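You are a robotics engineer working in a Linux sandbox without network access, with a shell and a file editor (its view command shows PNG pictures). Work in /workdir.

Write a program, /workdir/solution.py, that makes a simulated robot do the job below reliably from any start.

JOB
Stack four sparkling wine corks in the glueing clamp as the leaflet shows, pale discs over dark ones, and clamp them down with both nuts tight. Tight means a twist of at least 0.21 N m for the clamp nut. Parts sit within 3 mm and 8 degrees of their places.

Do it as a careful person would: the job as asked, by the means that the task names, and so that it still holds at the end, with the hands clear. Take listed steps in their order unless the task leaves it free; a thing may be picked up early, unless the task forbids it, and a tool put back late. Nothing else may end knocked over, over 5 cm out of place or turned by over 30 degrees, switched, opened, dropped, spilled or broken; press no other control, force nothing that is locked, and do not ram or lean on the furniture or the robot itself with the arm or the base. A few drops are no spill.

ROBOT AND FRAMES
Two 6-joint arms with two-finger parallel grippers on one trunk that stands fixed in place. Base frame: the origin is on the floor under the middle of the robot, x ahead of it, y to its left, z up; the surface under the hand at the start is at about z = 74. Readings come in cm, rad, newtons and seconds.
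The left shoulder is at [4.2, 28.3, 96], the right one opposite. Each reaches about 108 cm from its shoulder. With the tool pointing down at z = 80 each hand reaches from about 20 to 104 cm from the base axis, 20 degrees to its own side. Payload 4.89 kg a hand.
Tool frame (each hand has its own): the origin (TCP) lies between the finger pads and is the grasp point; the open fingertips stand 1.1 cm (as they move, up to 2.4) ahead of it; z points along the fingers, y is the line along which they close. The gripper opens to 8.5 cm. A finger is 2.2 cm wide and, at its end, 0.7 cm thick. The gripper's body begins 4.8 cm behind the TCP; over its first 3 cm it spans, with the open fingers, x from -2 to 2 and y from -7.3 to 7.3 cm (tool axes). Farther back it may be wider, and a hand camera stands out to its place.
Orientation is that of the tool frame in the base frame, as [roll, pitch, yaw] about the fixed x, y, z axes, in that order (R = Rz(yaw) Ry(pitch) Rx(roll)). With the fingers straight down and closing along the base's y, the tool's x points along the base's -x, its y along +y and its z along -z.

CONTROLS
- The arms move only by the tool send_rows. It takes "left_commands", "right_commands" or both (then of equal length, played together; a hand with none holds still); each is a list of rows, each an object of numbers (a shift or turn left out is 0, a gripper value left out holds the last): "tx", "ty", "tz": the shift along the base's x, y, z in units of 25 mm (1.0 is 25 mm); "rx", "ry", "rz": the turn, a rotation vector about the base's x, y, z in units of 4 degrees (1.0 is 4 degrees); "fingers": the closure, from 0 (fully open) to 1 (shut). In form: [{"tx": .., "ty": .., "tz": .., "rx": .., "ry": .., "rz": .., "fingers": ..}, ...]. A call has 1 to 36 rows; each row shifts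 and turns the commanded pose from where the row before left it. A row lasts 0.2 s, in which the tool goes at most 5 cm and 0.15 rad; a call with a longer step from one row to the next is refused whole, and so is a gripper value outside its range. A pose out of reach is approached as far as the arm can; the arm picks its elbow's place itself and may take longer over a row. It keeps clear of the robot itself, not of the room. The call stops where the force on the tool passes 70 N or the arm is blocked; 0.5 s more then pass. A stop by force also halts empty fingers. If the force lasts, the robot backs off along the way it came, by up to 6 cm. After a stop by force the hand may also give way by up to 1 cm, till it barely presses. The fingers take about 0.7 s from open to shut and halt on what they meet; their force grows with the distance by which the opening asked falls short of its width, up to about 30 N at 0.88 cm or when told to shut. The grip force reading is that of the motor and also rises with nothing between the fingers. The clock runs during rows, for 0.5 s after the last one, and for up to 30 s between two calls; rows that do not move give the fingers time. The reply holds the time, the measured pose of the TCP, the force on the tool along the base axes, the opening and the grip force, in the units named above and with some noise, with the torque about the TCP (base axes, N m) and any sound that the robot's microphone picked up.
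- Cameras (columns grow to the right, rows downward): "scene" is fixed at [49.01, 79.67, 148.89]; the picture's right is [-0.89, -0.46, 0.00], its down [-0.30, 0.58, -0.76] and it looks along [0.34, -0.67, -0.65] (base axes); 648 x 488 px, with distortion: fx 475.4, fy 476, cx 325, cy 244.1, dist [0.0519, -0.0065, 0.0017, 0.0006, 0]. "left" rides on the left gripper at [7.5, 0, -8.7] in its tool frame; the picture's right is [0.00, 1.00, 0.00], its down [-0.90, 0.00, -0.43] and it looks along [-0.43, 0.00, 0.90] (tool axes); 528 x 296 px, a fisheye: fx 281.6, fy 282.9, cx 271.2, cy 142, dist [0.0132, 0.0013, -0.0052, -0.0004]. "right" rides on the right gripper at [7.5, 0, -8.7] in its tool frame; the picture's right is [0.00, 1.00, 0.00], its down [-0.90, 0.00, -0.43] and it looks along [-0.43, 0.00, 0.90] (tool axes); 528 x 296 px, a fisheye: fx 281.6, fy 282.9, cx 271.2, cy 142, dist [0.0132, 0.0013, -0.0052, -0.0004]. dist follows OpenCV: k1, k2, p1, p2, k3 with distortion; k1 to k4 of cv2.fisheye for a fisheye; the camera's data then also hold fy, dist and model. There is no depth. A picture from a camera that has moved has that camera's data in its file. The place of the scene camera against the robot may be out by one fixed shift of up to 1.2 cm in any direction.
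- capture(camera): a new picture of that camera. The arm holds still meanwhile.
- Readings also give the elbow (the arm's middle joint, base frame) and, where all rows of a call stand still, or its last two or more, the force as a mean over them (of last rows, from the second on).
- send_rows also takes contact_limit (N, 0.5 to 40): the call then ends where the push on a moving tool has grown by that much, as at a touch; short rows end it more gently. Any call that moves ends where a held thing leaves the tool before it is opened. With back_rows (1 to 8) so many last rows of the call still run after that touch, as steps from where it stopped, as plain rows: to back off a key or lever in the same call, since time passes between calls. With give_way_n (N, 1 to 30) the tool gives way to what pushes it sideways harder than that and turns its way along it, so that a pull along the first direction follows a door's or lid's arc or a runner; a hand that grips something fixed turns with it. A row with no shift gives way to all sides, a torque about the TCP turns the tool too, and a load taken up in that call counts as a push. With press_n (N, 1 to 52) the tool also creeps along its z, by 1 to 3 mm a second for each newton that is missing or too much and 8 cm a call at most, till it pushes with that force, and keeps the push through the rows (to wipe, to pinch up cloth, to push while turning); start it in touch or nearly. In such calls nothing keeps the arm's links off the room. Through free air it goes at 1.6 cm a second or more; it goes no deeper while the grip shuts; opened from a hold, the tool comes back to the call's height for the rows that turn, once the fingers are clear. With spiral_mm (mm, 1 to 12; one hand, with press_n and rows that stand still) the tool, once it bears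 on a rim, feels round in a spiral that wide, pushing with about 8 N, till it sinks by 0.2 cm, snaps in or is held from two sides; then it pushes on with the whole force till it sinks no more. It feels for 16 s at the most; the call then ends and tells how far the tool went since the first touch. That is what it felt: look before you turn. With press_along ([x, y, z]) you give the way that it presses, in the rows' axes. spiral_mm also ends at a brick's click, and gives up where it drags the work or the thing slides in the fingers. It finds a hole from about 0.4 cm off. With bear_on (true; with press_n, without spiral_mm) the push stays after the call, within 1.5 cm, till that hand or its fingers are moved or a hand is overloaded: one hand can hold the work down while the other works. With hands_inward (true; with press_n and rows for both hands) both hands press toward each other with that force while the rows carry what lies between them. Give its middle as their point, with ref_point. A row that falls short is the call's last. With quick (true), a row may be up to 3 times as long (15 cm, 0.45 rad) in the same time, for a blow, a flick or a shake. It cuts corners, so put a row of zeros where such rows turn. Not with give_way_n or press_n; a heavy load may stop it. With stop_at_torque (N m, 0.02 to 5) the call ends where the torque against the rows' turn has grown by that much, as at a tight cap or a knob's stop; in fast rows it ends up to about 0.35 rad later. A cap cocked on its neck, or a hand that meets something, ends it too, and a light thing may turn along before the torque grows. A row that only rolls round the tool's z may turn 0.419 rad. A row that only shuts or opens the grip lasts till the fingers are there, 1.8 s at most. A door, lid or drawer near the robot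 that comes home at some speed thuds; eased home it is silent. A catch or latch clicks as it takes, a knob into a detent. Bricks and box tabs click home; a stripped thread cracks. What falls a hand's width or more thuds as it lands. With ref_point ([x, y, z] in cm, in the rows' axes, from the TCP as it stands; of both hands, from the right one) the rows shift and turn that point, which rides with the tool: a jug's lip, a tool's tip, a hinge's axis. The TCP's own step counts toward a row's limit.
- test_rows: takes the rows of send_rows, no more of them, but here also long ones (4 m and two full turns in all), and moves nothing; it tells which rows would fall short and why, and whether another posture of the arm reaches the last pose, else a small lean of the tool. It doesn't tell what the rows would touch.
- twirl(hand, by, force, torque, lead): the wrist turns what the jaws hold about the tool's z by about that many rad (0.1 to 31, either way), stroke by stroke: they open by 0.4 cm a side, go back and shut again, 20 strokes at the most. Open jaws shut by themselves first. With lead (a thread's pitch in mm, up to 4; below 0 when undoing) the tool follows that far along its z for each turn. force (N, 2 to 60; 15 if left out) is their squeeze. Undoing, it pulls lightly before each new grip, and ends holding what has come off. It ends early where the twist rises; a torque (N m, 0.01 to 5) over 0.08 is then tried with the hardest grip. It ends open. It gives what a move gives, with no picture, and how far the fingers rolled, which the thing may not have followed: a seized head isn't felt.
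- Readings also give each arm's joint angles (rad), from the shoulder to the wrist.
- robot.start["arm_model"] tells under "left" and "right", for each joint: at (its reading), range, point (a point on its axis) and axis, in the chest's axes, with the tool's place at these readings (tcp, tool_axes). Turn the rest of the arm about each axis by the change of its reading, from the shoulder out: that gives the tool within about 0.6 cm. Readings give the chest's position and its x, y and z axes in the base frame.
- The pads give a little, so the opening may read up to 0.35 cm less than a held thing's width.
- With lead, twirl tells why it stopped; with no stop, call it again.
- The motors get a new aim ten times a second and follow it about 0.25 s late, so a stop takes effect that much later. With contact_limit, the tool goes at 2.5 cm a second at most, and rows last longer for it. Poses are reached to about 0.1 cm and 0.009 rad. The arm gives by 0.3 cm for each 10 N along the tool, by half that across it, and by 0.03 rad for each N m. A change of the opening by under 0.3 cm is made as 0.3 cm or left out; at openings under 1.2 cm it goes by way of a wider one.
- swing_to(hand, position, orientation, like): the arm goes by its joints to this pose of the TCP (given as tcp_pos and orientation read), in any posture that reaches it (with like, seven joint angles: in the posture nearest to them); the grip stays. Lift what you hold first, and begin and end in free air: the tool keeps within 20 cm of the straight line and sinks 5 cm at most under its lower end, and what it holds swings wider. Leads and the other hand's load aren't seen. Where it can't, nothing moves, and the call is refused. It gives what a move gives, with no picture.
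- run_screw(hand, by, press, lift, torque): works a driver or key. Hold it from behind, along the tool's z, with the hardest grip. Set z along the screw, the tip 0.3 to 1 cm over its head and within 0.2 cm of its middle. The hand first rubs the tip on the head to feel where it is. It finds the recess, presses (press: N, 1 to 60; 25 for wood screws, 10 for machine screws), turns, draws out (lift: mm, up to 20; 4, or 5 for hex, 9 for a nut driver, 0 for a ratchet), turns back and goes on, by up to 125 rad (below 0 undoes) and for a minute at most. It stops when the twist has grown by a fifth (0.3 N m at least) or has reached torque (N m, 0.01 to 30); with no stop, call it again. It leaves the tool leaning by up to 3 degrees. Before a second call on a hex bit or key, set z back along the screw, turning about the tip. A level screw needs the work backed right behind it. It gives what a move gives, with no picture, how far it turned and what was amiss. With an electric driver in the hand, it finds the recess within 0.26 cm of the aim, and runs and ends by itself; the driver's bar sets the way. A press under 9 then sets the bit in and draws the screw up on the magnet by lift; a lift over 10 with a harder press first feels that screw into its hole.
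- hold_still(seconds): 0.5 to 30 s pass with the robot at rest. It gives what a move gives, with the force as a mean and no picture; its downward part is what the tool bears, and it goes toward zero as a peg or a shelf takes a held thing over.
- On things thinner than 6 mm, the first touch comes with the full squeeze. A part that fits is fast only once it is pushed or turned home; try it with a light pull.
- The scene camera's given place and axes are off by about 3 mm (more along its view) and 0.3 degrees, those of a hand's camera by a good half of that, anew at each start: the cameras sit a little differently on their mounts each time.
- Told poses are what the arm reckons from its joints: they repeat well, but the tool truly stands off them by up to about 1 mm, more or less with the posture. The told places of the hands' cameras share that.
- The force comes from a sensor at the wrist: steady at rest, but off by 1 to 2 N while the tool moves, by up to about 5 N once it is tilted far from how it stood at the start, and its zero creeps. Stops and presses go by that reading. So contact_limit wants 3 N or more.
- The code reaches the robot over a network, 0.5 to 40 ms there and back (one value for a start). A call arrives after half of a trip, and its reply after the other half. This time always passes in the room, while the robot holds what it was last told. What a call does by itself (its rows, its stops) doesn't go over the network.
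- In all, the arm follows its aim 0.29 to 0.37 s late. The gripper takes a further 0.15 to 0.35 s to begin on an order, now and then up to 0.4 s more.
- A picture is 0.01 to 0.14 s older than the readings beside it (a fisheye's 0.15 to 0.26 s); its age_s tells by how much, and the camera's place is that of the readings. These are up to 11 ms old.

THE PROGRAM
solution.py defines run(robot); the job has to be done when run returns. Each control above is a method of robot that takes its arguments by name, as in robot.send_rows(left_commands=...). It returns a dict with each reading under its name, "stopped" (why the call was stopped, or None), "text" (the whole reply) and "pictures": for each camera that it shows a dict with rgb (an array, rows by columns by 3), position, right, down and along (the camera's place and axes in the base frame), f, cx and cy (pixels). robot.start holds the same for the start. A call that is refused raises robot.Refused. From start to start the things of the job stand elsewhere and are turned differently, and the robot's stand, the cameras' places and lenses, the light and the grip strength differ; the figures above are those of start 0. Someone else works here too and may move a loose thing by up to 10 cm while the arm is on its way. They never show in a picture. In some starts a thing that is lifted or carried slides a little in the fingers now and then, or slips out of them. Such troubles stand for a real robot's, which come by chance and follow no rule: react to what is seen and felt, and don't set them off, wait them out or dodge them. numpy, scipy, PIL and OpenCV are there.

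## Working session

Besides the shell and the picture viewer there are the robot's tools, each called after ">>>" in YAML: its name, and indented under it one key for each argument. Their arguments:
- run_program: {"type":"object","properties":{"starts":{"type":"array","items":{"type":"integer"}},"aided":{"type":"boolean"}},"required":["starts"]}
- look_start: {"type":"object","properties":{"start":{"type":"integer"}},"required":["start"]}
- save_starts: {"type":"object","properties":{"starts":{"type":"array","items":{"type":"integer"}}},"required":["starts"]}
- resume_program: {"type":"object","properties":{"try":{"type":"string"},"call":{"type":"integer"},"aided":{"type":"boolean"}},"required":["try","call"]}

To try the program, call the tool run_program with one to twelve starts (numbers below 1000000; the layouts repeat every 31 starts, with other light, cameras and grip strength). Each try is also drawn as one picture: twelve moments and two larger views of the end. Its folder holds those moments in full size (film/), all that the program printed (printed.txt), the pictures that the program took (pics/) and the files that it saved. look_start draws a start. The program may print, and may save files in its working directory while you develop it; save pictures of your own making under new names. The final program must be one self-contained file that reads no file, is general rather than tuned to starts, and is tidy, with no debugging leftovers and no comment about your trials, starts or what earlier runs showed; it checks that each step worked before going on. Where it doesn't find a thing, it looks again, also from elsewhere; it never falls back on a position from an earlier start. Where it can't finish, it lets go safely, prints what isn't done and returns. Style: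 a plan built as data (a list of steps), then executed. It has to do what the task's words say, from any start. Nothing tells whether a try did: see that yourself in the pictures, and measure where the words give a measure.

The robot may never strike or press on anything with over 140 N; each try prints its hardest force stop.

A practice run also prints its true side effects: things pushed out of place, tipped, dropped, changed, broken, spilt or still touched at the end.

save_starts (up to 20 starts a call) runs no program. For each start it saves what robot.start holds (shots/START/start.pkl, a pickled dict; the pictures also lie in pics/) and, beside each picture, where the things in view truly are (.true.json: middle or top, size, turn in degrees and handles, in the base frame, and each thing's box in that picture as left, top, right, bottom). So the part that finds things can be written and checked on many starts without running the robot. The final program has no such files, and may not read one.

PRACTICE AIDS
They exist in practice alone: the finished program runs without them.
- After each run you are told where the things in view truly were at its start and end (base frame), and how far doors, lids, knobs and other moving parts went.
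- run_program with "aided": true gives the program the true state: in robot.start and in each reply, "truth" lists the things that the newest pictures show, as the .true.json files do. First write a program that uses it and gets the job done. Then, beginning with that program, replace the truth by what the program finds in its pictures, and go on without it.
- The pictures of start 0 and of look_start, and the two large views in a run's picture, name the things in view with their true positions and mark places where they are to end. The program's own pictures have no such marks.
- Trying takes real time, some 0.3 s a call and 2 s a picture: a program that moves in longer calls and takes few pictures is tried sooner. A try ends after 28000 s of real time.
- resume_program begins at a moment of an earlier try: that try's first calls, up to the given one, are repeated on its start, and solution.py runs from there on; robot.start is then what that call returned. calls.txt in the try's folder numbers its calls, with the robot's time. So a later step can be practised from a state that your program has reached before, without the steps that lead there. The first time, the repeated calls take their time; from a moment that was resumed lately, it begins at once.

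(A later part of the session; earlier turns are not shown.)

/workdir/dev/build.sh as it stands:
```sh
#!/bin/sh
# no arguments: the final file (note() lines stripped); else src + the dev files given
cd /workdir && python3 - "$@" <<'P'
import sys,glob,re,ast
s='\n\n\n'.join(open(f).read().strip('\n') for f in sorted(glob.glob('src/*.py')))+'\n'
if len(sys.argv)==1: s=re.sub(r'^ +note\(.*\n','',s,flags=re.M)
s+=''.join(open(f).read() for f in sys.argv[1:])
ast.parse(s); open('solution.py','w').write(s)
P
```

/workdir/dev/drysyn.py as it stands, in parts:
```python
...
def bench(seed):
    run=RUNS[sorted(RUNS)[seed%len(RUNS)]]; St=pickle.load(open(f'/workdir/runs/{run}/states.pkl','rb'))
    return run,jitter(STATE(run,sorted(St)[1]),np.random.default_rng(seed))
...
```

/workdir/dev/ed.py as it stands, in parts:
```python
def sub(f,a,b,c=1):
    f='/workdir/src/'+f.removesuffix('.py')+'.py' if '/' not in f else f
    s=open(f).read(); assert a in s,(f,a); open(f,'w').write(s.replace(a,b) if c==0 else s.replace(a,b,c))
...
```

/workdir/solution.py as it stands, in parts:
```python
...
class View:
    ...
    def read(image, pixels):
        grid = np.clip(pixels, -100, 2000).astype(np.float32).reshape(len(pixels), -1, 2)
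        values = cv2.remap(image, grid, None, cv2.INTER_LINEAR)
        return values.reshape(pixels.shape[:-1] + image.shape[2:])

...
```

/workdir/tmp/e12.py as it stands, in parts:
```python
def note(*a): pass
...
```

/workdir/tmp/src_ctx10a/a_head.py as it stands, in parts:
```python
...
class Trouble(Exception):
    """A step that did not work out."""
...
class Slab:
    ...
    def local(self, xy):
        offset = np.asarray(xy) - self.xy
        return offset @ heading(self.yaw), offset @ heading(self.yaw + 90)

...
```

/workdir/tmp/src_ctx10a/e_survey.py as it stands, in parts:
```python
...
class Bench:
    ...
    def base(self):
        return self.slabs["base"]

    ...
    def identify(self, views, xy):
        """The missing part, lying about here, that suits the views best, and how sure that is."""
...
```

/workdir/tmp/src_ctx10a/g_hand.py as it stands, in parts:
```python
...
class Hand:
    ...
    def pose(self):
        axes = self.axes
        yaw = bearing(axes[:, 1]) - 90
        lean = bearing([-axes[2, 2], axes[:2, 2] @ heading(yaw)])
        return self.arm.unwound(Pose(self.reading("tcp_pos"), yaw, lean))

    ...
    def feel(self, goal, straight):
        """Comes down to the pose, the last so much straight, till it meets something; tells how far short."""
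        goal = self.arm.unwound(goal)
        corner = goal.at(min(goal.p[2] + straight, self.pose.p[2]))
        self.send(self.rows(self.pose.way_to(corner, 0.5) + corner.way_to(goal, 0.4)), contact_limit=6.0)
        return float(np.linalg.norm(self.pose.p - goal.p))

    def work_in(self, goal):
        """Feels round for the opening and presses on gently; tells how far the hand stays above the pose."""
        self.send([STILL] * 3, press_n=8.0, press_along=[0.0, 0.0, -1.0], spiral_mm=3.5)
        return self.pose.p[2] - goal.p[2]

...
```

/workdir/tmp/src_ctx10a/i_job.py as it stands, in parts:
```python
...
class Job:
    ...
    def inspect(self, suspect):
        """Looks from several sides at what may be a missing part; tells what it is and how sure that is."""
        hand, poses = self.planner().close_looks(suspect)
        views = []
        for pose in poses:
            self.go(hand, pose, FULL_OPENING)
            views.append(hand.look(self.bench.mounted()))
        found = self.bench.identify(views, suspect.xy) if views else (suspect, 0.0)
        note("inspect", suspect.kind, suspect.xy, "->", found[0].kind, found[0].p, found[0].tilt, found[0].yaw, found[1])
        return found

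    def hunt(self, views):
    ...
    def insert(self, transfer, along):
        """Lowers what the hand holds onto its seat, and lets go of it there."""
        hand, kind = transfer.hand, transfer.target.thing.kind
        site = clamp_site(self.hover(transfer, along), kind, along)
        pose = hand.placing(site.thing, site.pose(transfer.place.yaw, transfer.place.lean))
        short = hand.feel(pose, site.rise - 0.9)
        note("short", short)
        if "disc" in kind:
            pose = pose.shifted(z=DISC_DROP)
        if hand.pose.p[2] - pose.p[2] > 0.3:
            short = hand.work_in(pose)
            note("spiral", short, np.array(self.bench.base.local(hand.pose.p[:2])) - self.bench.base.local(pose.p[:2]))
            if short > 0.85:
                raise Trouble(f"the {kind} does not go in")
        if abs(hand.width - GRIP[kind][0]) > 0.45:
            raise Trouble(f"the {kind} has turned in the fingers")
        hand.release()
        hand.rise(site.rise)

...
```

```bash
cd /workdir && grep -n "note(" src/*.py; cat dev/spy.py dev/wrap.py; cat dev/ed.py; python3 -m pyflakes solution.py 2>&1 | head; awk 'length>120' solution.py | wc -l
python3 - <<'P'
import ast,re,collections
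s=open('/workdir/solution.py').read()
t=ast.parse(s)
names=collections.Counter(re.findall(r'[A-Za-z_][A-Za-z_0-9]*',s))
for n in ast.walk(t):
    if isinstance(n,(ast.FunctionDef,ast.ClassDef)) and names[n.name]<2: print('def',n.name)
    if isinstance(n,ast.Assign):
        for x in n.targets:
            for y in ast.walk(x):
                if isinstance(y,ast.Name) and names[y.id]<2: print('var',y.id)
for f in ast.walk(t):
    if isinstance(f,ast.FunctionDef):
        st={y.id for y in ast.walk(f) if isinstance(y,ast.Name) and isinstance(y.ctx,ast.Store)}|{a.arg for a in f.args.args}
        ld={y.id for y in ast.walk(f) if isinstance(y,ast.Name) and isinstance(y.ctx,ast.Load)}
        if st-ld-{'_','self'}: print(f.name,st-ld-{'_','self'})
P
```

```text
src/i_job.py:67:            note("survey", self.bench.missing())
src/i_job.py:81:        note("inspect", suspect.kind, suspect.xy, "->", found[0].kind, found[0].p, found[0].tilt, found[0].yaw, found[1])
src/i_job.py:107:        note("calibrated", hand.side, share, error)
src/i_job.py:115:        note("slab", slab.kind, 1 + (leeway < 1), share, seen.xy, seen.yaw, seen.xy - slab.xy)
src/i_job.py:140:        note("part", part.kind, sureness, tint_match(views, seen), share, seen.xy - part.xy)
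src/i_job.py:184:        note("nudge", hand.side, along, push, start.yaw, start.lean)
src/i_job.py:229:        note("short", short)
src/i_job.py:234:            note("spiral", short, np.array(self.bench.base.local(hand.pose.p[:2])) - self.bench.base.local(pose.p[:2]))
src/i_job.py:252:        note("gauge", along, height, width, hand.width)
src/i_job.py:285:        note("stack", hand.side, pose.lean, excess)
src/i_job.py:310:        note("base move", way[-1].xy - way[0].xy, way[-1].yaw - way[0].yaw, blocking, [(h.along, h.pose.lean) for h in holds])
src/i_job.py:358:        note("gap", along, nut, bar, nut - bar)

import pickle as _pickle, sys as _sys, time as _time
np.set_printoptions(precision=2,suppress=True,linewidth=200)
class Spy:
    """dev only: logs every call and keeps the pictures."""
    def __init__(s,robot):
        s.r=robot; s.start=robot.start; s.Refused=robot.Refused; s.last=robot.start; s.shots=[]; s.n=0
        s.f=open('log.txt','w'); s.truth=robot.start.get('truth'); s.hands={}
    def log(s,*a): print(*a,file=s.f,flush=True)
    def save(s): _pickle.dump(s.shots,open('shots.pkl','wb'))
    def who(s):
        f=_sys._getframe(2); names=[]
        while f and len(names)<4:
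            n=f.f_code.co_name
            if n not in('call','send','<listcomp>','<genexpr>','<lambda>','run','_run','execute','<module>'): names.append(n)
            if n in('run','_run'): break
            f=f.f_back
        return '<'.join(names)
    def __getattr__(s,name):
        def call(**k):
            s.n+=1; who=s.who()
            try: r=getattr(s.r,name)(**k)
            except s.Refused as e: s.log(f'  #{s.n} {name} REFUSED {e}'); raise
            if r.get('truth'): s.truth=r['truth']
            if name=='capture':
                c=k['camera']; p=dict(r['pictures'][c]); p.update(name=who,cam=c,truth=r.get('truth'),n=s.n)
                if c!='scene':
                    p.update(tcp=np.array(s.last[c+'_tcp_pos']),R=Rotation.from_euler('xyz',s.last[c+'_orientation']).as_matrix(),w=s.last[c+'_grip_width'])
                    if c in s.hands: p.update(load=list(s.hands[c].load),err=np.array(s.hands[c].mount_error))
                s.shots.append(p); s.log(f'  #{s.n} shot {len(s.shots)-1} {c} {who}')
            else:
                s.last=r
                for h in('left','right'):
                    if h+'_commands' in k or k.get('hand')==h:
                        R=Rotation.from_euler('xyz',r[h+'_orientation']).as_matrix(); yaw=wrap(bearing(R[:,1])-90)
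                        lean=bearing([-R[2,2],R[:2,2]@heading(yaw)])
                        x=' '.join(f'{a}={b}' for a,b in k.items() if 'commands' not in a and a!='hand')
                        s.log(f"  #{s.n} t{r['clock']} {h[0]} {who} {len(k.get(h+'_commands',[]))}r {x} {r[h+'_tcp_pos']} y{yaw:.1f} l{lean:.1f} F{r[h+'_contact_force']} g{r[h+'_gripper_force']} w{r[h+'_grip_width']}"+(f" STOP {r['stopped'][:60]}" if r['stopped'] else '')+(f" rolled {r.get('fingers rolled')}" if name=='twirl' else ''))
            return r
        return call


_run=run; STATES={}
def note(*a): SPY.log('NOTE',*[round(float(x),2) if isinstance(x,(float,np.floating)) else x for x in a])
def _hook(robot):
    global SPY
    SPY=Spy(robot); init=Job.__init__; perf=perform
    def __init__(s,r): init(s,r); SPY.hands={h.side:h for h in s.hands}; SPY.job=s
    Job.__init__=__init__
    def perform_(job,step,troubles):
        SPY.log('STEP',step.words,'call',SPY.n)
        b=job.bench; thing=lambda t:dict(vars(t))
        STATES[SPY.n]=dict(step=step.words,slabs=[thing(t) for t in b.slabs.values()],parts=[thing(t) for t in b.parts],stacks=copy.deepcopy(b.stacks),bar_on=b.bar_on,nuts_on=list(b.nuts_on),rim=b.rim,fixed=b.fixed,err=[h.mount_error for h in job.hands])
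        return perf(job,step,troubles)
    globals()['perform']=perform_
    ti=Trouble.__init__
    def tinit(s,*a): Exception.__init__(s,*a); SPY.log('TROUBLE',*a)
    Trouble.__init__=tinit
    return SPY
def run(robot):
    spy=_hook(robot)
    try: _run(spy)
    finally: spy.save(); _pickle.dump(STATES,open('states.pkl','wb')); print('calls',spy.n,'clock',spy.last['clock'],'shots',len(spy.shots))
def sub(f,a,b,c=1):
    f='/workdir/src/'+f.removesuffix('.py')+'.py' if '/' not in f else f
    s=open(f).read(); assert a in s,(f,a); open(f,'w').write(s.replace(a,b) if c==0 else s.replace(a,b,c))
def between(f,a,b,new):
    f='/workdir/src/'+f.removesuffix('.py')+'.py' if '/' not in f else f
    s=open(f).read(); i=s.index(a); j=s.index(b,i) if b else len(s); open(f,'w').write(s[:i]+new+s[j:])
python3.13: No module named pyflakes
0
```

```bash
cd /workdir && python3 - <<'P'
import sys; sys.path.insert(0,'dev')
from ed import *
sub('i_job','''        found = self.bench.identify(views, suspect.xy) if views else (suspect, 0.0)
        note("inspect", suspect.kind, suspect.xy, "->", found[0].kind, found[0].p, found[0].tilt, found[0].yaw, found[1])
        return found
''','''        return self.bench.identify(views, suspect.xy) if views else (suspect, 0.0)
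''')
sub('i_job','''        short = hand.feel(pose, site.rise - 0.9)
        note("short", short)
''','''        hand.feel(pose, site.rise - 0.9)
''')
P
sed -n 218,240p src/i_job.py
```

```text
        self.go(hand, transfer.place.shifted(z=transfer.target.rise), None if hand.held else FULL_OPENING)
        return hand.base if isinstance(hand.held, Slab) else self.slab_below(hand, hand.base, along)

    def insert(self, transfer, along):
        """Lowers what the hand holds onto its seat, and lets go of it there."""
        hand, kind = transfer.hand, transfer.target.thing.kind
        site = clamp_site(self.hover(transfer, along), kind, along)
        pose = hand.placing(site.thing, site.pose(transfer.place.yaw, transfer.place.lean))
        hand.feel(pose, site.rise - 0.9)
        if "disc" in kind:
            pose = pose.shifted(z=DISC_DROP)
        if hand.pose.p[2] - pose.p[2] > 0.3:
            short = hand.work_in(pose)
            note("spiral", short, np.array(self.bench.base.local(hand.pose.p[:2])) - self.bench.base.local(pose.p[:2]))
            if short > 0.85:
                raise Trouble(f"the {kind} does not go in")
        if abs(hand.width - GRIP[kind][0]) > 0.45:
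            raise Trouble(f"the {kind} has turned in the fingers")
        hand.release()
        hand.rise(site.rise)

    def gauge(self, along, height, width=CAGE_WIDTH):
        """Shuts a hand to this width across the clamp, just above this height; tells which, and if it met a part."""
```

```bash
cd /workdir && python3 - <<'P'
import sys; sys.path.insert(0,'dev')
from ed import *
sub('i_job','''        if hand.pose.p[2] - pose.p[2] > 0.3:
            short = hand.work_in(pose)
            note("spiral", short, np.array(self.bench.base.local(hand.pose.p[:2])) - self.bench.base.local(pose.p[:2]))
            if short > 0.85:
                raise Trouble(f"the {kind} does not go in")
''','''        if hand.pose.p[2] - pose.p[2] > 0.3 and hand.work_in(pose) > 0.85:
            raise Trouble(f"the {kind} does not go in")
''')
P
sh dev/build.sh dev/spy.py dev/wrap.py
```

```text
(no output)
```

>>> run_program:
  starts: [100,101,102,103,104,105,106,107,108,109,110,111]
  aided: false

```text
start 100: the program ran to its end; ended at 1261 s after 457 calls; force stops 0; side effects: none; picture: runs/034_start100/film.png
truly, at the start (base frame, cm): clamp base middle [90.6, 15.9, 79.5], turned 83.0 degrees; cork body middle [75.8, 42.1, 76.2], turned -97.0 degrees; dark cork disc middle [88.8, -7.8, 76.1], turned -96.0 degrees; pale cork disc middle [82.5, -7.2, 76.1], turned -96.0 degrees; press pad middle [66.4, -21.0, 75.2], turned 63.0 degrees; cork body middle [76.6, 49.3, 76.2], turned -97.0 degrees; dark cork disc middle [88.3, -13.4, 76.1], turned -96.0 degrees; pale cork disc middle [81.9, -12.8, 76.1], turned -96.0 degrees; press pad middle [95.8, -11.1, 75.2], turned 26.0 degrees; cork body middle [69.0, 43.0, 76.2], turned -97.0 degrees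; dark cork disc middle [87.8, -19.0, 76.1], turned -96.0 degrees; pale cork disc middle [81.4, -18.3, 76.1], turned -96.0 degrees; press pad middle [83.7, -33.4, 75.2], turned -117.0 degrees; cork body middle [69.9, 50.1, 76.2], turned -97.0 degrees; dark cork disc middle [87.2, -24.5, 76.1], turned -96.0 degrees; pale cork disc middle [80.8, -23.9, 76.1], turned -96.0 degrees
truly, at the end (base frame, cm): clamp base middle [88.6, 16.7, 79.5], turned 76.0 degrees; cork body middle [88.0, 14.0, 77.2], turned -97.0 degrees; dark cork disc middle [89.3, 19.5, 79.3], turned -140.0 degrees; pale cork disc middle [90.6, 24.9, 79.9], turned -109.0 degrees; press pad middle [89.4, 19.5, 81.4], turned 59.0 degrees; cork body middle [90.5, 24.9, 77.2], turned -101.0 degrees; dark cork disc middle [88.0, 14.0, 79.3], turned -140.0 degrees; pale cork disc middle [89.3, 19.5, 79.9], turned -157.0 degrees; press pad middle [90.5, 24.9, 81.4], turned -37.0 degrees; cork body middle [86.6, 8.6, 77.2], turned -101.0 degrees; dark cork disc middle [90.6, 24.9, 79.3], turned -99.0 degrees; pale cork disc middle [88.0, 14.0, 79.9], turned -129.0 degrees; press pad middle [86.7, 8.6, 81.3], turned -20.0 degrees; cork body middle [89.3, 19.5, 77.2], turned -101.0 degrees; dark cork disc middle [86.7, 8.6, 79.3], turned -139.0 degrees; pale cork disc middle [86.7, 8.6, 79.8], turned -139.0 degrees
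Done: four corks are stacked and both nuts are tight.
calls 457 clock 1260.9 shots 92

start 101: the program ran to its end; ended at 1228 s after 432 calls; force stops 0; side effects: none; picture: runs/034_start101/film.png
truly, at the start (base frame, cm): clamp base middle [82.3, 11.1, 79.5], turned -90.0 degrees; cork body middle [83.8, 45.1, 76.2], turned -66.0 degrees; dark cork disc middle [76.1, -11.4, 76.1], turned -83.0 degrees; pale cork disc middle [69.7, -12.1, 76.1], turned -83.0 degrees; press pad middle [92.5, 12.1, 75.2], turned -135.0 degrees; cork body middle [80.8, 51.6, 76.2], turned -66.0 degrees; dark cork disc middle [76.8, -16.9, 76.1], turned -83.0 degrees; pale cork disc middle [70.4, -17.7, 76.1], turned -83.0 degrees; press pad middle [69.2, 7.6, 75.2], turned 3.0 degrees; cork body middle [77.6, 42.3, 76.2], turned -66.0 degrees; dark cork disc middle [77.5, -22.5, 76.1], turned -83.0 degrees; pale cork disc middle [71.1, -23.3, 76.1], turned -83.0 degrees; press pad middle [73.6, -41.9, 75.2], turned 171.0 degrees; cork body middle [74.6, 48.8, 76.2], turned -66.0 degrees; dark cork disc middle [78.1, -28.0, 76.1], turned -83.0 degrees; pale cork disc middle [71.8, -28.8, 76.1], turned -83.0 degrees
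truly, at the end (base frame, cm): clamp base middle [82.3, 11.1, 79.5], turned -89.0 degrees; cork body middle [82.3, 8.3, 77.2], turned -65.0 degrees; dark cork disc middle [82.2, 19.5, 79.3], turned -83.0 degrees; pale cork disc middle [82.2, 19.5, 79.9], turned -82.0 degrees; press pad middle [82.3, 19.5, 81.4], turned -144.0 degrees; cork body middle [82.2, 19.5, 77.2], turned -66.0 degrees; dark cork disc middle [82.3, 14.0, 79.3], turned -84.0 degrees; pale cork disc middle [82.3, 13.9, 79.9], turned -83.0 degrees; press pad middle [82.3, 13.9, 81.3], turned 3.0 degrees; cork body middle [82.4, 2.8, 77.2], turned -65.0 degrees; dark cork disc middle [82.3, 8.4, 79.3], turned -81.0 degrees; pale cork disc middle [82.4, 8.3, 79.8], turned -81.0 degrees; press pad middle [82.4, 8.3, 81.3], turned -26.0 degrees; cork body middle [82.3, 13.9, 77.2], turned -66.0 degrees; dark cork disc middle [82.4, 2.8, 79.3], turned -83.0 degrees; pale cork disc middle [82.4, 2.8, 79.8], turned -83.0 degrees
Done: four corks are stacked and both nuts are tight.
calls 432 clock 1228.1 shots 83

start 102: the program ran to its end; ended at 1277 s after 472 calls; force stops 0; side effects: none; picture: runs/034_start102/film.png
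truly, at the start (base frame, cm): clamp base middle [79.6, 7.2, 79.5], turned -177.0 degrees; cork body middle [86.1, 40.8, 76.2], turned -72.0 degrees; dark cork disc middle [81.6, -16.7, 76.1], turned -106.0 degrees; pale cork disc middle [75.5, -14.9, 76.1], turned -106.0 degrees; press pad middle [89.0, 16.3, 75.2], turned -66.0 degrees; cork body middle [83.8, 47.6, 76.2], turned -72.0 degrees; dark cork disc middle [80.0, -22.1, 76.1], turned -106.0 degrees; pale cork disc middle [73.9, -20.2, 76.1], turned -106.0 degrees; press pad middle [76.2, -2.9, 75.2], turned 175.0 degrees; cork body middle [79.6, 38.7, 76.2], turned -72.0 degrees; dark cork disc middle [78.4, -27.4, 76.1], turned -106.0 degrees; pale cork disc middle [72.3, -25.6, 76.1], turned -106.0 degrees; press pad middle [85.7, -43.8, 75.2], turned 175.0 degrees; cork body middle [77.4, 45.5, 76.2], turned -72.0 degrees; dark cork disc middle [76.9, -32.8, 76.1], turned -106.0 degrees; pale cork disc middle [70.7, -31.0, 76.1], turned -106.0 degrees
truly, at the end (base frame, cm): clamp base middle [79.0, 9.0, 79.5], turned -156.0 degrees; cork body middle [81.6, 10.1, 77.2], turned -68.0 degrees; dark cork disc middle [81.6, 10.1, 79.3], turned -102.0 degrees; pale cork disc middle [86.7, 12.4, 79.9], turned -102.0 degrees; press pad middle [86.7, 12.4, 81.4], turned -31.0 degrees; cork body middle [86.7, 12.4, 77.2], turned -68.0 degrees; dark cork disc middle [76.5, 7.8, 79.3], turned -102.0 degrees; pale cork disc middle [76.5, 7.8, 79.8], turned -102.0 degrees; press pad middle [81.6, 10.1, 81.3], turned 179.0 degrees; cork body middle [71.4, 5.5, 77.2], turned -67.0 degrees; dark cork disc middle [71.4, 5.6, 79.3], turned -103.0 degrees; pale cork disc middle [71.4, 5.5, 79.8], turned -102.0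 degrees; press pad middle [71.4, 5.6, 81.3], turned -89.0 degrees; cork body middle [76.5, 7.8, 77.2], turned -67.0 degrees; dark cork disc middle [86.7, 12.4, 79.3], turned -64.0 degrees; pale cork disc middle [81.6, 10.1, 79.9], turned -70.0 degrees
Done: four corks are stacked and both nuts are tight.
calls 472 clock 1277.0 shots 95

start 103: the program ran to its end; ended at 1288 s after 460 calls; force stops 0; side effects: none; picture: runs/034_start103/film.png
truly, at the start (base frame, cm): clamp base middle [84.0, 8.3, 79.5], turned 132.0 degrees; cork body middle [78.4, 40.1, 76.2], turned -100.0 degrees; dark cork disc middle [80.1, -16.1, 76.1], turned -96.0 degrees; pale cork disc middle [73.8, -15.4, 76.1], turned -96.0 degrees; press pad middle [64.5, -25.8, 75.2], turned 157.0 degrees; cork body middle [79.6, 47.2, 76.2], turned -100.0 degrees; dark cork disc middle [79.6, -21.6, 76.1], turned -96.0 degrees; pale cork disc middle [73.2, -21.0, 76.1], turned -96.0 degrees; press pad middle [66.1, -6.7, 75.2], turned -175.0 degrees; cork body middle [71.6, 41.2, 76.2], turned -100.0 degrees; dark cork disc middle [79.0, -27.2, 76.1], turned -96.0 degrees; pale cork disc middle [72.6, -26.6, 76.1], turned -96.0 degrees; press pad middle [95.5, -11.0, 75.2], turned -68.0 degrees; cork body middle [72.8, 48.3, 76.2], turned -100.0 degrees; dark cork disc middle [78.4, -32.8, 76.1], turned -96.0 degrees; pale cork disc middle [72.1, -32.1, 76.1], turned -96.0 degrees
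truly, at the end (base frame, cm): clamp base middle [81.9, 7.5, 79.5], turned 111.0 degrees; cork body middle [85.0, -0.3, 77.2], turned -99.0 degrees; dark cork disc middle [78.9, 15.3, 79.3], turned -123.0 degrees; pale cork disc middle [78.9, 15.3, 79.9], turned -94.0 degrees; press pad middle [80.9, 10.1, 81.4], turned 159.0 degrees; cork body middle [80.9, 10.1, 77.2], turned -99.0 degrees; dark cork disc middle [83.0, 4.9, 79.3], turned -94.0 degrees; pale cork disc middle [83.0, 4.9, 79.9], turned -94.0 degrees; press pad middle [78.9, 15.3, 81.4], turned -174.0 degrees; cork body middle [83.0, 4.9, 77.2], turned -99.0 degrees; dark cork disc middle [85.0, -0.3, 79.3], turned -94.0 degrees; pale cork disc middle [85.0, -0.3, 79.9], turned -93.0 degrees; press pad middle [83.0, 4.9, 81.3], turned 23.0 degrees; cork body middle [78.9, 15.3, 77.2], turned -98.0 degrees; dark cork disc middle [80.9, 10.1, 79.3], turned 164.0 degrees; pale cork disc middle [80.9, 10.1, 79.9], turned 165.0 degrees
Done: four corks are stacked and both nuts are tight.
calls 460 clock 1287.5 shots 93

start 104: the program ran to its end; ended at 1332 s after 483 calls; force stops 0; side effects: none; picture: runs/034_start104/film.png
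truly, at the start (base frame, cm): clamp base middle [81.8, 9.9, 79.5], turned -89.0 degrees; cork body middle [86.9, 39.7, 76.2], turned -86.0 degrees; dark cork disc middle [80.9, -12.8, 76.1], turned -104.0 degrees; pale cork disc middle [74.7, -11.3, 76.1], turned -104.0 degrees; press pad middle [100.4, 3.7, 75.2], turned 123.0 degrees; cork body middle [86.4, 46.9, 76.2], turned -86.0 degrees; dark cork disc middle [79.6, -18.3, 76.1], turned -104.0 degrees; pale cork disc middle [73.3, -16.7, 76.1], turned -104.0 degrees; press pad middle [94.6, -20.7, 75.2], turned 65.0 degrees; cork body middle [80.1, 39.3, 76.2], turned -86.0 degrees; dark cork disc middle [78.2, -23.7, 76.1], turned -104.0 degrees; pale cork disc middle [72.0, -22.2, 76.1], turned -104.0 degrees; press pad middle [99.9, 12.0, 75.2], turned -40.0 degrees; cork body middle [79.6, 46.5, 76.2], turned -86.0 degrees; dark cork disc middle [76.9, -29.1, 76.1], turned -104.0 degrees; pale cork disc middle [70.7, -27.6, 76.1], turned -104.0 degrees
truly, at the end (base frame, cm): clamp base middle [81.7, 9.9, 79.5], turned -89.0 degrees; cork body middle [81.8, 7.1, 77.2], turned -86.0 degrees; dark cork disc middle [81.6, 18.3, 79.3], turned -133.0 degrees; pale cork disc middle [81.6, 18.3, 79.9], turned -104.0 degrees; press pad middle [81.7, 12.7, 81.4], turned 74.0 degrees; cork body middle [81.6, 18.3, 77.2], turned -86.0 degrees; dark cork disc middle [81.7, 12.7, 79.3], turned -104.0 degrees; pale cork disc middle [81.8, 12.7, 79.9], turned -104.0 degrees; press pad middle [81.7, 7.1, 81.3], turned 86.0 degrees; cork body middle [81.8, 1.5, 77.2], turned -88.0 degrees; dark cork disc middle [81.8, 7.1, 79.3], turned -106.0 degrees; pale cork disc middle [81.8, 7.1, 79.9], turned -105.0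 degrees; press pad middle [81.6, 18.3, 81.4], turned -74.0 degrees; cork body middle [81.7, 12.7, 77.2], turned -86.0 degrees; dark cork disc middle [81.9, 1.5, 79.3], turned -106.0 degrees; pale cork disc middle [81.9, 1.5, 79.9], turned -106.0 degrees
put a pad into cage 1: the pad is not where it was
Done: four corks are stacked and both nuts are tight.
calls 483 clock 1332.4 shots 100

start 105: the program ran to its end; ended at 1541 s after 514 calls; force stops 0; side effects: none; picture: runs/034_start105/film.png
truly, at the start (base frame, cm): clamp base middle [82.0, 8.4, 79.5], turned 98.0 degrees; cork body middle [88.3, 32.1, 76.2], turned -94.0 degrees; dark cork disc middle [80.3, -14.0, 76.1], turned -93.0 degrees; pale cork disc middle [73.9, -13.7, 76.1], turned -93.0 degrees; press pad middle [94.3, -5.5, 75.2], turned -178.0 degrees; cork body middle [88.8, 39.3, 76.2], turned -94.0 degrees; dark cork disc middle [80.0, -19.6, 76.1], turned -93.0 degrees; pale cork disc middle [73.7, -19.3, 76.1], turned -93.0 degrees; press pad middle [66.8, -39.1, 75.2], turned -72.0 degrees; cork body middle [81.5, 32.6, 76.2], turned -94.0 degrees; dark cork disc middle [79.8, -25.2, 76.1], turned -93.0 degrees; pale cork disc middle [73.4, -24.9, 76.1], turned -93.0 degrees; press pad middle [97.7, -35.5, 75.2], turned -114.0 degrees; cork body middle [82.0, 39.8, 76.2], turned -94.0 degrees; dark cork disc middle [79.5, -30.8, 76.1], turned -93.0 degrees; pale cork disc middle [73.1, -30.5, 76.1], turned -93.0 degrees
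truly, at the end (base frame, cm): clamp base middle [82.0, 8.4, 79.5], turned 98.0 degrees; cork body middle [83.1, 0.1, 77.2], turned -98.0 degrees; dark cork disc middle [80.9, 16.8, 79.3], turned -101.0 degrees; pale cork disc middle [80.9, 16.8, 79.9], turned -94.0 degrees; press pad middle [81.6, 11.2, 81.4], turned -140.0 degrees; cork body middle [81.6, 11.2, 77.2], turned -97.0 degrees; dark cork disc middle [82.4, 5.7, 79.3], turned -98.0 degrees; pale cork disc middle [81.6, 11.2, 79.9], turned -95.0 degrees; press pad middle [83.2, 0.1, 81.4], turned -173.0 degrees; cork body middle [82.4, 5.7, 77.2], turned -99.0 degrees; dark cork disc middle [83.2, 0.1, 79.3], turned -97.0 degrees; pale cork disc middle [83.2, 0.1, 79.9], turned -95.0 degrees; press pad middle [82.4, 5.6, 81.4], turned 44.0 degrees; cork body middle [80.9, 16.7, 77.2], turned -96.0 degrees; dark cork disc middle [81.6, 11.2, 79.3], turned 171.0 degrees; pale cork disc middle [82.4, 5.7, 79.9], turned 175.0 degrees
put a pad into cage 3: the part slipped out of the fingers
Done: four corks are stacked and both nuts are tight.
calls 514 clock 1540.9 shots 104

start 106: the program ran to its end; ended at 1210 s after 424 calls; force stops 0; side effects: none; picture: runs/034_start106/film.png
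truly, at the start (base frame, cm): clamp base middle [83.0, 10.0, 79.5], turned -90.0 degrees; cork body middle [91.2, 38.8, 76.2], turned -92.0 degrees; dark cork disc middle [72.5, -13.9, 76.1], turned -83.0 degrees; pale cork disc middle [66.1, -14.7, 76.1], turned -83.0 degrees; press pad middle [99.6, -26.2, 75.2], turned -64.0 degrees; cork body middle [91.4, 46.0, 76.2], turned -92.0 degrees; dark cork disc middle [73.2, -19.5, 76.1], turned -83.0 degrees; pale cork disc middle [66.8, -20.2, 76.1], turned -83.0 degrees; press pad middle [97.4, 0.6, 75.2], turned -130.0 degrees; cork body middle [84.4, 39.0, 76.2], turned -92.0 degrees; dark cork disc middle [73.9, -25.0, 76.1], turned -83.0 degrees; pale cork disc middle [67.5, -25.8, 76.1], turned -83.0 degrees; press pad middle [93.7, -19.1, 75.2], turned -79.0 degrees; cork body middle [84.6, 46.2, 76.2], turned -92.0 degrees; dark cork disc middle [74.6, -30.6, 76.1], turned -83.0 degrees; pale cork disc middle [68.2, -31.4, 76.1], turned -83.0 degrees
truly, at the end (base frame, cm): clamp base middle [83.0, 10.0, 79.5], turned -90.0 degrees; cork body middle [83.0, 1.6, 77.2], turned -92.0 degrees; dark cork disc middle [83.0, 18.4, 79.3], turned -84.0 degrees; pale cork disc middle [83.0, 18.4, 79.9], turned -84.0 degrees; press pad middle [83.0, 12.8, 81.4], turned 5.0 degrees; cork body middle [82.9, 12.8, 77.2], turned -92.0 degrees; dark cork disc middle [83.0, 12.8, 79.3], turned -84.0 degrees; pale cork disc middle [83.0, 12.8, 79.9], turned -84.0 degrees; press pad middle [83.0, 18.4, 81.4], turned -180.0 degrees; cork body middle [83.0, 7.2, 77.2], turned -91.0 degrees; dark cork disc middle [83.0, 1.6, 79.3], turned -84.0 degrees; pale cork disc middle [83.0, 1.6, 79.9], turned -84.0 degrees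; press pad middle [83.0, 7.2, 81.3], turned -69.0 degrees; cork body middle [83.0, 18.4, 77.2], turned -91.0 degrees; dark cork disc middle [83.0, 7.2, 79.3], turned 18.0 degrees; pale cork disc middle [83.0, 7.2, 79.9], turned 18.0 degrees
Done: four corks are stacked and both nuts are tight.
calls 424 clock 1210.3 shots 82

start 107: the program ran to its end; ended at 1236 s after 430 calls; force stops 0; side effects: none; picture: runs/034_start107/film.png
truly, at the start (base frame, cm): clamp base middle [81.0, 14.3, 79.5], turned -79.0 degrees; cork body middle [87.2, 38.0, 76.2], turned -103.0 degrees; dark cork disc middle [80.2, -12.7, 76.1], turned -91.0 degrees; pale cork disc middle [73.8, -12.6, 76.1], turned -91.0 degrees; press pad middle [65.8, 1.7, 75.2], turned 115.0 degrees; cork body middle [88.8, 45.1, 76.2], turned -103.0 degrees; dark cork disc middle [80.1, -18.3, 76.1], turned -91.0 degrees; pale cork disc middle [73.7, -18.2, 76.1], turned -91.0 degrees; press pad middle [66.9, -11.6, 75.2], turned 76.0 degrees; cork body middle [80.6, 39.6, 76.2], turned -103.0 degrees; dark cork disc middle [80.0, -23.9, 76.1], turned -91.0 degrees; pale cork disc middle [73.6, -23.8, 76.1], turned -91.0 degrees; press pad middle [64.2, -24.7, 75.2], turned -114.0 degrees; cork body middle [82.2, 46.6, 76.2], turned -103.0 degrees; dark cork disc middle [79.9, -29.5, 76.1], turned -91.0 degrees; pale cork disc middle [73.5, -29.4, 76.1], turned -91.0 degrees
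truly, at the end (base frame, cm): clamp base middle [80.9, 14.3, 79.5], turned -79.0 degrees; cork body middle [82.5, 6.1, 77.2], turned -101.0 degrees; dark cork disc middle [79.3, 22.6, 79.3], turned -92.0 degrees; pale cork disc middle [79.3, 22.6, 79.9], turned -97.0 degrees; press pad middle [79.3, 22.6, 81.4], turned 117.0 degrees; cork body middle [80.3, 17.1, 77.2], turned -100.0 degrees; dark cork disc middle [80.3, 17.1, 79.3], turned -94.0 degrees; pale cork disc middle [80.4, 17.1, 79.9], turned -91.0 degrees; press pad middle [81.5, 11.6, 81.3], turned 77.0 degrees; cork body middle [81.4, 11.6, 77.2], turned -100.0 degrees; dark cork disc middle [81.4, 11.6, 79.3], turned -130.0 degrees; pale cork disc middle [81.5, 11.6, 79.8], turned -118.0 degrees; press pad middle [82.6, 6.1, 81.3], turned -113.0 degrees; cork body middle [79.3, 22.6, 77.2], turned -103.0 degrees; dark cork disc middle [82.5, 6.1, 79.3], turned -90.0 degrees; pale cork disc middle [82.5, 6.1, 79.8], turned -90.0 degrees
Done: four corks are stacked and both nuts are tight.
calls 430 clock 1235.7 shots 83

start 108: the program ran to its end; ended at 1336 s after 477 calls; force stops 0; side effects: none; picture: runs/034_start108/film.png
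truly, at the start (base frame, cm): clamp base middle [82.6, 11.4, 79.5], turned -91.0 degrees; cork body middle [78.1, 42.6, 76.2], turned -102.0 degrees; dark cork disc middle [81.2, -15.2, 76.1], turned -111.0 degrees; pale cork disc middle [75.3, -12.9, 76.1], turned -111.0 degrees; press pad middle [78.4, -38.5, 75.2], turned -33.0 degrees; cork body middle [79.7, 49.6, 76.2], turned -102.0 degrees; dark cork disc middle [79.2, -20.4, 76.1], turned -111.0 degrees; pale cork disc middle [73.3, -18.1, 76.1], turned -111.0 degrees; press pad middle [99.5, 19.5, 75.2], turned 170.0 degrees; cork body middle [71.5, 44.1, 76.2], turned -102.0 degrees; dark cork disc middle [77.2, -25.6, 76.1], turned -111.0 degrees; pale cork disc middle [71.3, -23.3, 76.1], turned -111.0 degrees; press pad middle [100.3, 3.6, 75.2], turned 0.0 degrees; cork body middle [73.0, 51.1, 76.2], turned -102.0 degrees; dark cork disc middle [75.2, -30.9, 76.1], turned -111.0 degrees; pale cork disc middle [69.3, -28.6, 76.1], turned -111.0 degrees
truly, at the end (base frame, cm): clamp base middle [82.6, 11.4, 79.5], turned -91.0 degrees; cork body middle [82.5, 3.0, 77.2], turned -104.0 degrees; dark cork disc middle [82.7, 19.8, 79.3], turned -161.0 degrees; pale cork disc middle [82.7, 19.7, 79.9], turned -110.0 degrees; press pad middle [82.5, 8.6, 81.4], turned 159.0 degrees; cork body middle [82.6, 14.2, 77.2], turned -101.0 degrees; dark cork disc middle [82.6, 14.2, 79.3], turned -128.0 degrees; pale cork disc middle [82.6, 14.1, 79.9], turned -109.0 degrees; press pad middle [82.7, 19.8, 81.4], turned 130.0 degrees; cork body middle [82.6, 8.6, 77.2], turned -103.0 degrees; dark cork disc middle [82.5, 3.0, 79.3], turned -110.0 degrees; pale cork disc middle [82.6, 8.6, 79.9], turned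 -110.0 degrees; press pad middle [82.6, 14.2, 81.4], turned -61.0 degrees; cork body middle [82.7, 19.8, 77.2], turned -105.0 degrees; dark cork disc middle [82.5, 8.6, 79.3], turned -12.0 degrees; pale cork disc middle [82.5, 3.0, 79.9], turned -109.0 degrees
put a pad into cage 3: the fingers did not shut on the pad
Done: four corks are stacked and both nuts are tight.
calls 477 clock 1335.7 shots 96

start 109: the program ran to its end; ended at 1435 s after 521 calls; force stops 0; side effects: none; picture: runs/034_start109/film.png
truly, at the start (base frame, cm): clamp base middle [96.9, 9.7, 79.5], turned 100.0 degrees; cork body middle [78.9, 38.7, 76.2], turned -74.0 degrees; dark cork disc middle [78.2, -13.6, 76.1], turned -81.0 degrees; pale cork disc middle [71.9, -14.6, 76.1], turned -81.0 degrees; press pad middle [78.7, 8.8, 75.2], turned -143.0 degrees; cork body middle [76.9, 45.6, 76.2], turned -74.0 degrees; dark cork disc middle [79.1, -19.1, 76.1], turned -81.0 degrees; pale cork disc middle [72.8, -20.1, 76.1], turned -81.0 degrees; press pad middle [91.4, -34.5, 75.2], turned 69.0 degrees; cork body middle [72.3, 36.9, 76.2], turned -74.0 degrees; dark cork disc middle [80.1, -24.6, 76.1], turned -81.0 degrees; pale cork disc middle [73.7, -25.7, 76.1], turned -81.0 degrees; press pad middle [92.4, -18.8, 75.2], turned -165.0 degrees; cork body middle [70.4, 43.8, 76.2], turned -74.0 degrees; dark cork disc middle [81.0, -30.1, 76.1], turned -81.0 degrees; pale cork disc middle [74.7, -31.2, 76.1], turned -81.0 degrees
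truly, at the end (base frame, cm): clamp base middle [89.2, 3.7, 79.5], turned 87.0 degrees; cork body middle [89.4, 6.5, 77.2], turned -66.0 degrees; dark cork disc middle [89.7, 12.1, 79.3], turned -83.0 degrees; pale cork disc middle [89.7, 12.1, 79.9], turned -84.0 degrees; press pad middle [89.7, 12.1, 81.4], turned -145.0 degrees; cork body middle [89.7, 12.1, 77.2], turned -75.0 degrees; dark cork disc middle [89.4, 6.5, 79.3], turned -92.0 degrees; pale cork disc middle [89.3, 6.5, 79.9], turned -83.0 degrees; press pad middle [89.1, 0.9, 81.3], turned -174.0 degrees; cork body middle [88.8, -4.7, 77.2], turned -78.0 degrees; dark cork disc middle [88.8, -4.7, 79.3], turned -84.0 degrees; pale cork disc middle [88.8, -4.7, 79.8], turned -83.0 degrees; press pad middle [88.8, -4.7, 81.3], turned -168.0 degrees; cork body middle [89.1, 0.9, 77.2], turned -75.0 degrees; dark cork disc middle [89.1, 0.9, 79.3], turned 6.0 degrees; pale cork disc middle [89.0, 0.9, 79.8], turned 17.0 degrees
put a body into cage 2: the fingers did not shut on the body
Done: four corks are stacked and both nuts are tight.
calls 521 clock 1434.8 shots 108

start 110: the program ran to its end; ended at 1258 s after 467 calls; force stops 0; side effects: none; picture: runs/034_start110/film.png
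truly, at the start (base frame, cm): clamp base middle [87.7, 3.6, 79.5], turned 88.0 degrees; cork body middle [75.4, 37.6, 76.2], turned -117.0 degrees; dark cork disc middle [78.0, -15.4, 76.1], turned -96.0 degrees; pale cork disc middle [71.6, -14.8, 76.1], turned -96.0 degrees; press pad middle [75.4, 9.8, 75.2], turned -28.0 degrees; cork body middle [78.6, 44.0, 76.2], turned -117.0 degrees; dark cork disc middle [77.4, -21.0, 76.1], turned -96.0 degrees; pale cork disc middle [71.0, -20.4, 76.1], turned -96.0 degrees; press pad middle [63.4, -23.4, 75.2], turned 100.0 degrees; cork body middle [69.3, 40.7, 76.2], turned -117.0 degrees; dark cork disc middle [76.9, -26.6, 76.1], turned -96.0 degrees; pale cork disc middle [70.5, -26.0, 76.1], turned -96.0 degrees; press pad middle [97.2, -1.3, 75.2], turned 144.0 degrees; cork body middle [72.6, 47.1, 76.2], turned -117.0 degrees; dark cork disc middle [76.3, -32.2, 76.1], turned -96.0 degrees; pale cork disc middle [70.0, -31.5, 76.1], turned -96.0 degrees
truly, at the end (base frame, cm): clamp base middle [87.8, 3.6, 79.5], turned 88.0 degrees; cork body middle [87.5, -4.8, 77.2], turned -118.0 degrees; dark cork disc middle [88.0, 12.0, 79.3], turned -109.0 degrees; pale cork disc middle [88.1, 12.0, 79.9], turned -96.0 degrees; press pad middle [88.1, 12.0, 81.4], turned -29.0 degrees; cork body middle [87.8, 6.4, 77.2], turned -126.0 degrees; dark cork disc middle [87.9, 6.4, 79.3], turned -108.0 degrees; pale cork disc middle [87.9, 6.4, 79.9], turned -95.0 degrees; press pad middle [87.9, 6.4, 81.3], turned 98.0 degrees; cork body middle [87.7, 0.8, 77.2], turned -119.0 degrees; dark cork disc middle [87.5, -4.8, 79.2], turned -93.0 degrees; pale cork disc middle [87.5, -4.8, 79.8], turned -96.0 degrees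; press pad middle [87.7, 0.8, 81.3], turned -137.0 degrees; cork body middle [88.0, 12.0, 77.2], turned -109.0 degrees; dark cork disc middle [87.7, 0.8, 79.3], turned 24.0 degrees; pale cork disc middle [87.7, 0.8, 79.8], turned 16.0 degrees
lay the bar on the pads: the fingers met something on their way down to the bar
Done: four corks are stacked and both nuts are tight.
calls 467 clock 1257.5 shots 95

start 111: the program ran to its end; ended at 1480 s after 519 calls; force stops 0; side effects: none; picture: runs/034_start111/film.png
truly, at the start (base frame, cm): clamp base middle [85.7, 9.8, 79.5], turned -124.0 degrees; cork body middle [80.0, 43.7, 76.2], turned -70.0 degrees; dark cork disc middle [73.7, -13.4, 76.1], turned -96.0 degrees; pale cork disc middle [67.3, -12.7, 76.1], turned -96.0 degrees; press pad middle [64.9, -39.5, 75.2], turned -146.0 degrees; cork body middle [77.5, 50.5, 76.2], turned -70.0 degrees; dark cork disc middle [73.1, -18.9, 76.1], turned -96.0 degrees; pale cork disc middle [66.8, -18.3, 76.1], turned -96.0 degrees; press pad middle [91.4, -15.0, 75.2], turned 62.0 degrees; cork body middle [73.6, 41.4, 76.2], turned -70.0 degrees; dark cork disc middle [72.6, -24.5, 76.1], turned -96.0 degrees; pale cork disc middle [66.2, -23.8, 76.1], turned -96.0 degrees; press pad middle [84.6, -15.7, 75.2], turned 66.0 degrees; cork body middle [71.1, 48.1, 76.2], turned -70.0 degrees; dark cork disc middle [72.0, -30.1, 76.1], turned -96.0 degrees; pale cork disc middle [65.6, -29.4, 76.1], turned -96.0 degrees
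truly, at the end (base frame, cm): clamp base middle [85.8, 9.8, 79.5], turned -117.0 degrees; cork body middle [87.1, 12.3, 77.2], turned -65.0 degrees; dark cork disc middle [89.6, 17.3, 79.3], turned -94.0 degrees; pale cork disc middle [89.6, 17.2, 79.9], turned -95.0 degrees; press pad middle [87.1, 12.2, 81.4], turned 7.0 degrees; cork body middle [89.6, 17.3, 77.2], turned -65.0 degrees; dark cork disc middle [87.1, 12.3, 79.3], turned -93.0 degrees; pale cork disc middle [87.1, 12.2, 79.9], turned -95.0 degrees; press pad middle [84.6, 7.3, 81.3], turned 65.0 degrees; cork body middle [82.0, 2.3, 77.2], turned -65.0 degrees; dark cork disc middle [84.6, 7.3, 79.3], turned -95.0 degrees; pale cork disc middle [84.6, 7.3, 79.9], turned -94.0 degrees; press pad middle [89.6, 17.2, 81.4], turned 150.0 degrees; cork body middle [84.5, 7.2, 77.2], turned -69.0 degrees; dark cork disc middle [82.0, 2.3, 79.3], turned -94.0 degrees; pale cork disc middle [82.0, 2.3, 79.8], turned -94.0 degrees
put a body into cage 3: the body is not where it was
Done: four corks are stacked and both nuts are tight.
calls 519 clock 1479.8 shots 109
```

```bash
cd /workdir; ls runs/034_start100 runs/034_start100/film; cat dev/tw.py | head -30; python3 dev/tw.py runs/034_start1* 2>&1 | tail -30
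```

```text
runs/034_start100:
calls.txt
film
film.png
log.txt
pics
printed.txt
shots.pkl
solution.py
states.pkl

runs/034_start100/film:
00_0s.png
01_47s.png
02_81s.png
03_126s.png
04_188s.png
05_237s.png
06_347s.png
07_432s.png
08_598s.png
09_967s.png
10_1115s.png
11_1261s.png
import sys,re
for r in sys.argv[1:]:
    out=''; on=False
    for l in open(f'/workdir/runs/{r}/log.txt'):
        if l.startswith('STEP tighten'): on=True
        if on and 'rolled' in l:
            m=re.search(r'(\w) \S+ 0r .*torque=([\d.]+) .* w([\d.]+)(.*) rolled ([-\d.]+)',l); out+=f"{m[1]}{m[2][1:]}:{'TQ' if 'twist' in m[4] else 'S' if m[4] else '-'}{float(m[5]):.1f} "
        if on and l.startswith('TROUBLE'): out+='** '
    print(r[4:],out)
Traceback (most recent call last):
  File "/workdir/dev/tw.py", line 4, in <module>
    for l in open(f'/workdir/runs/{r}/log.txt'):
             ~~~~^^^^^^^^^^^^^^^^^^^^^^^^^^^^^^
FileNotFoundError: [Errno 2] No such file or directory: '/workdir/runs/runs/034_start100/log.txt'
```

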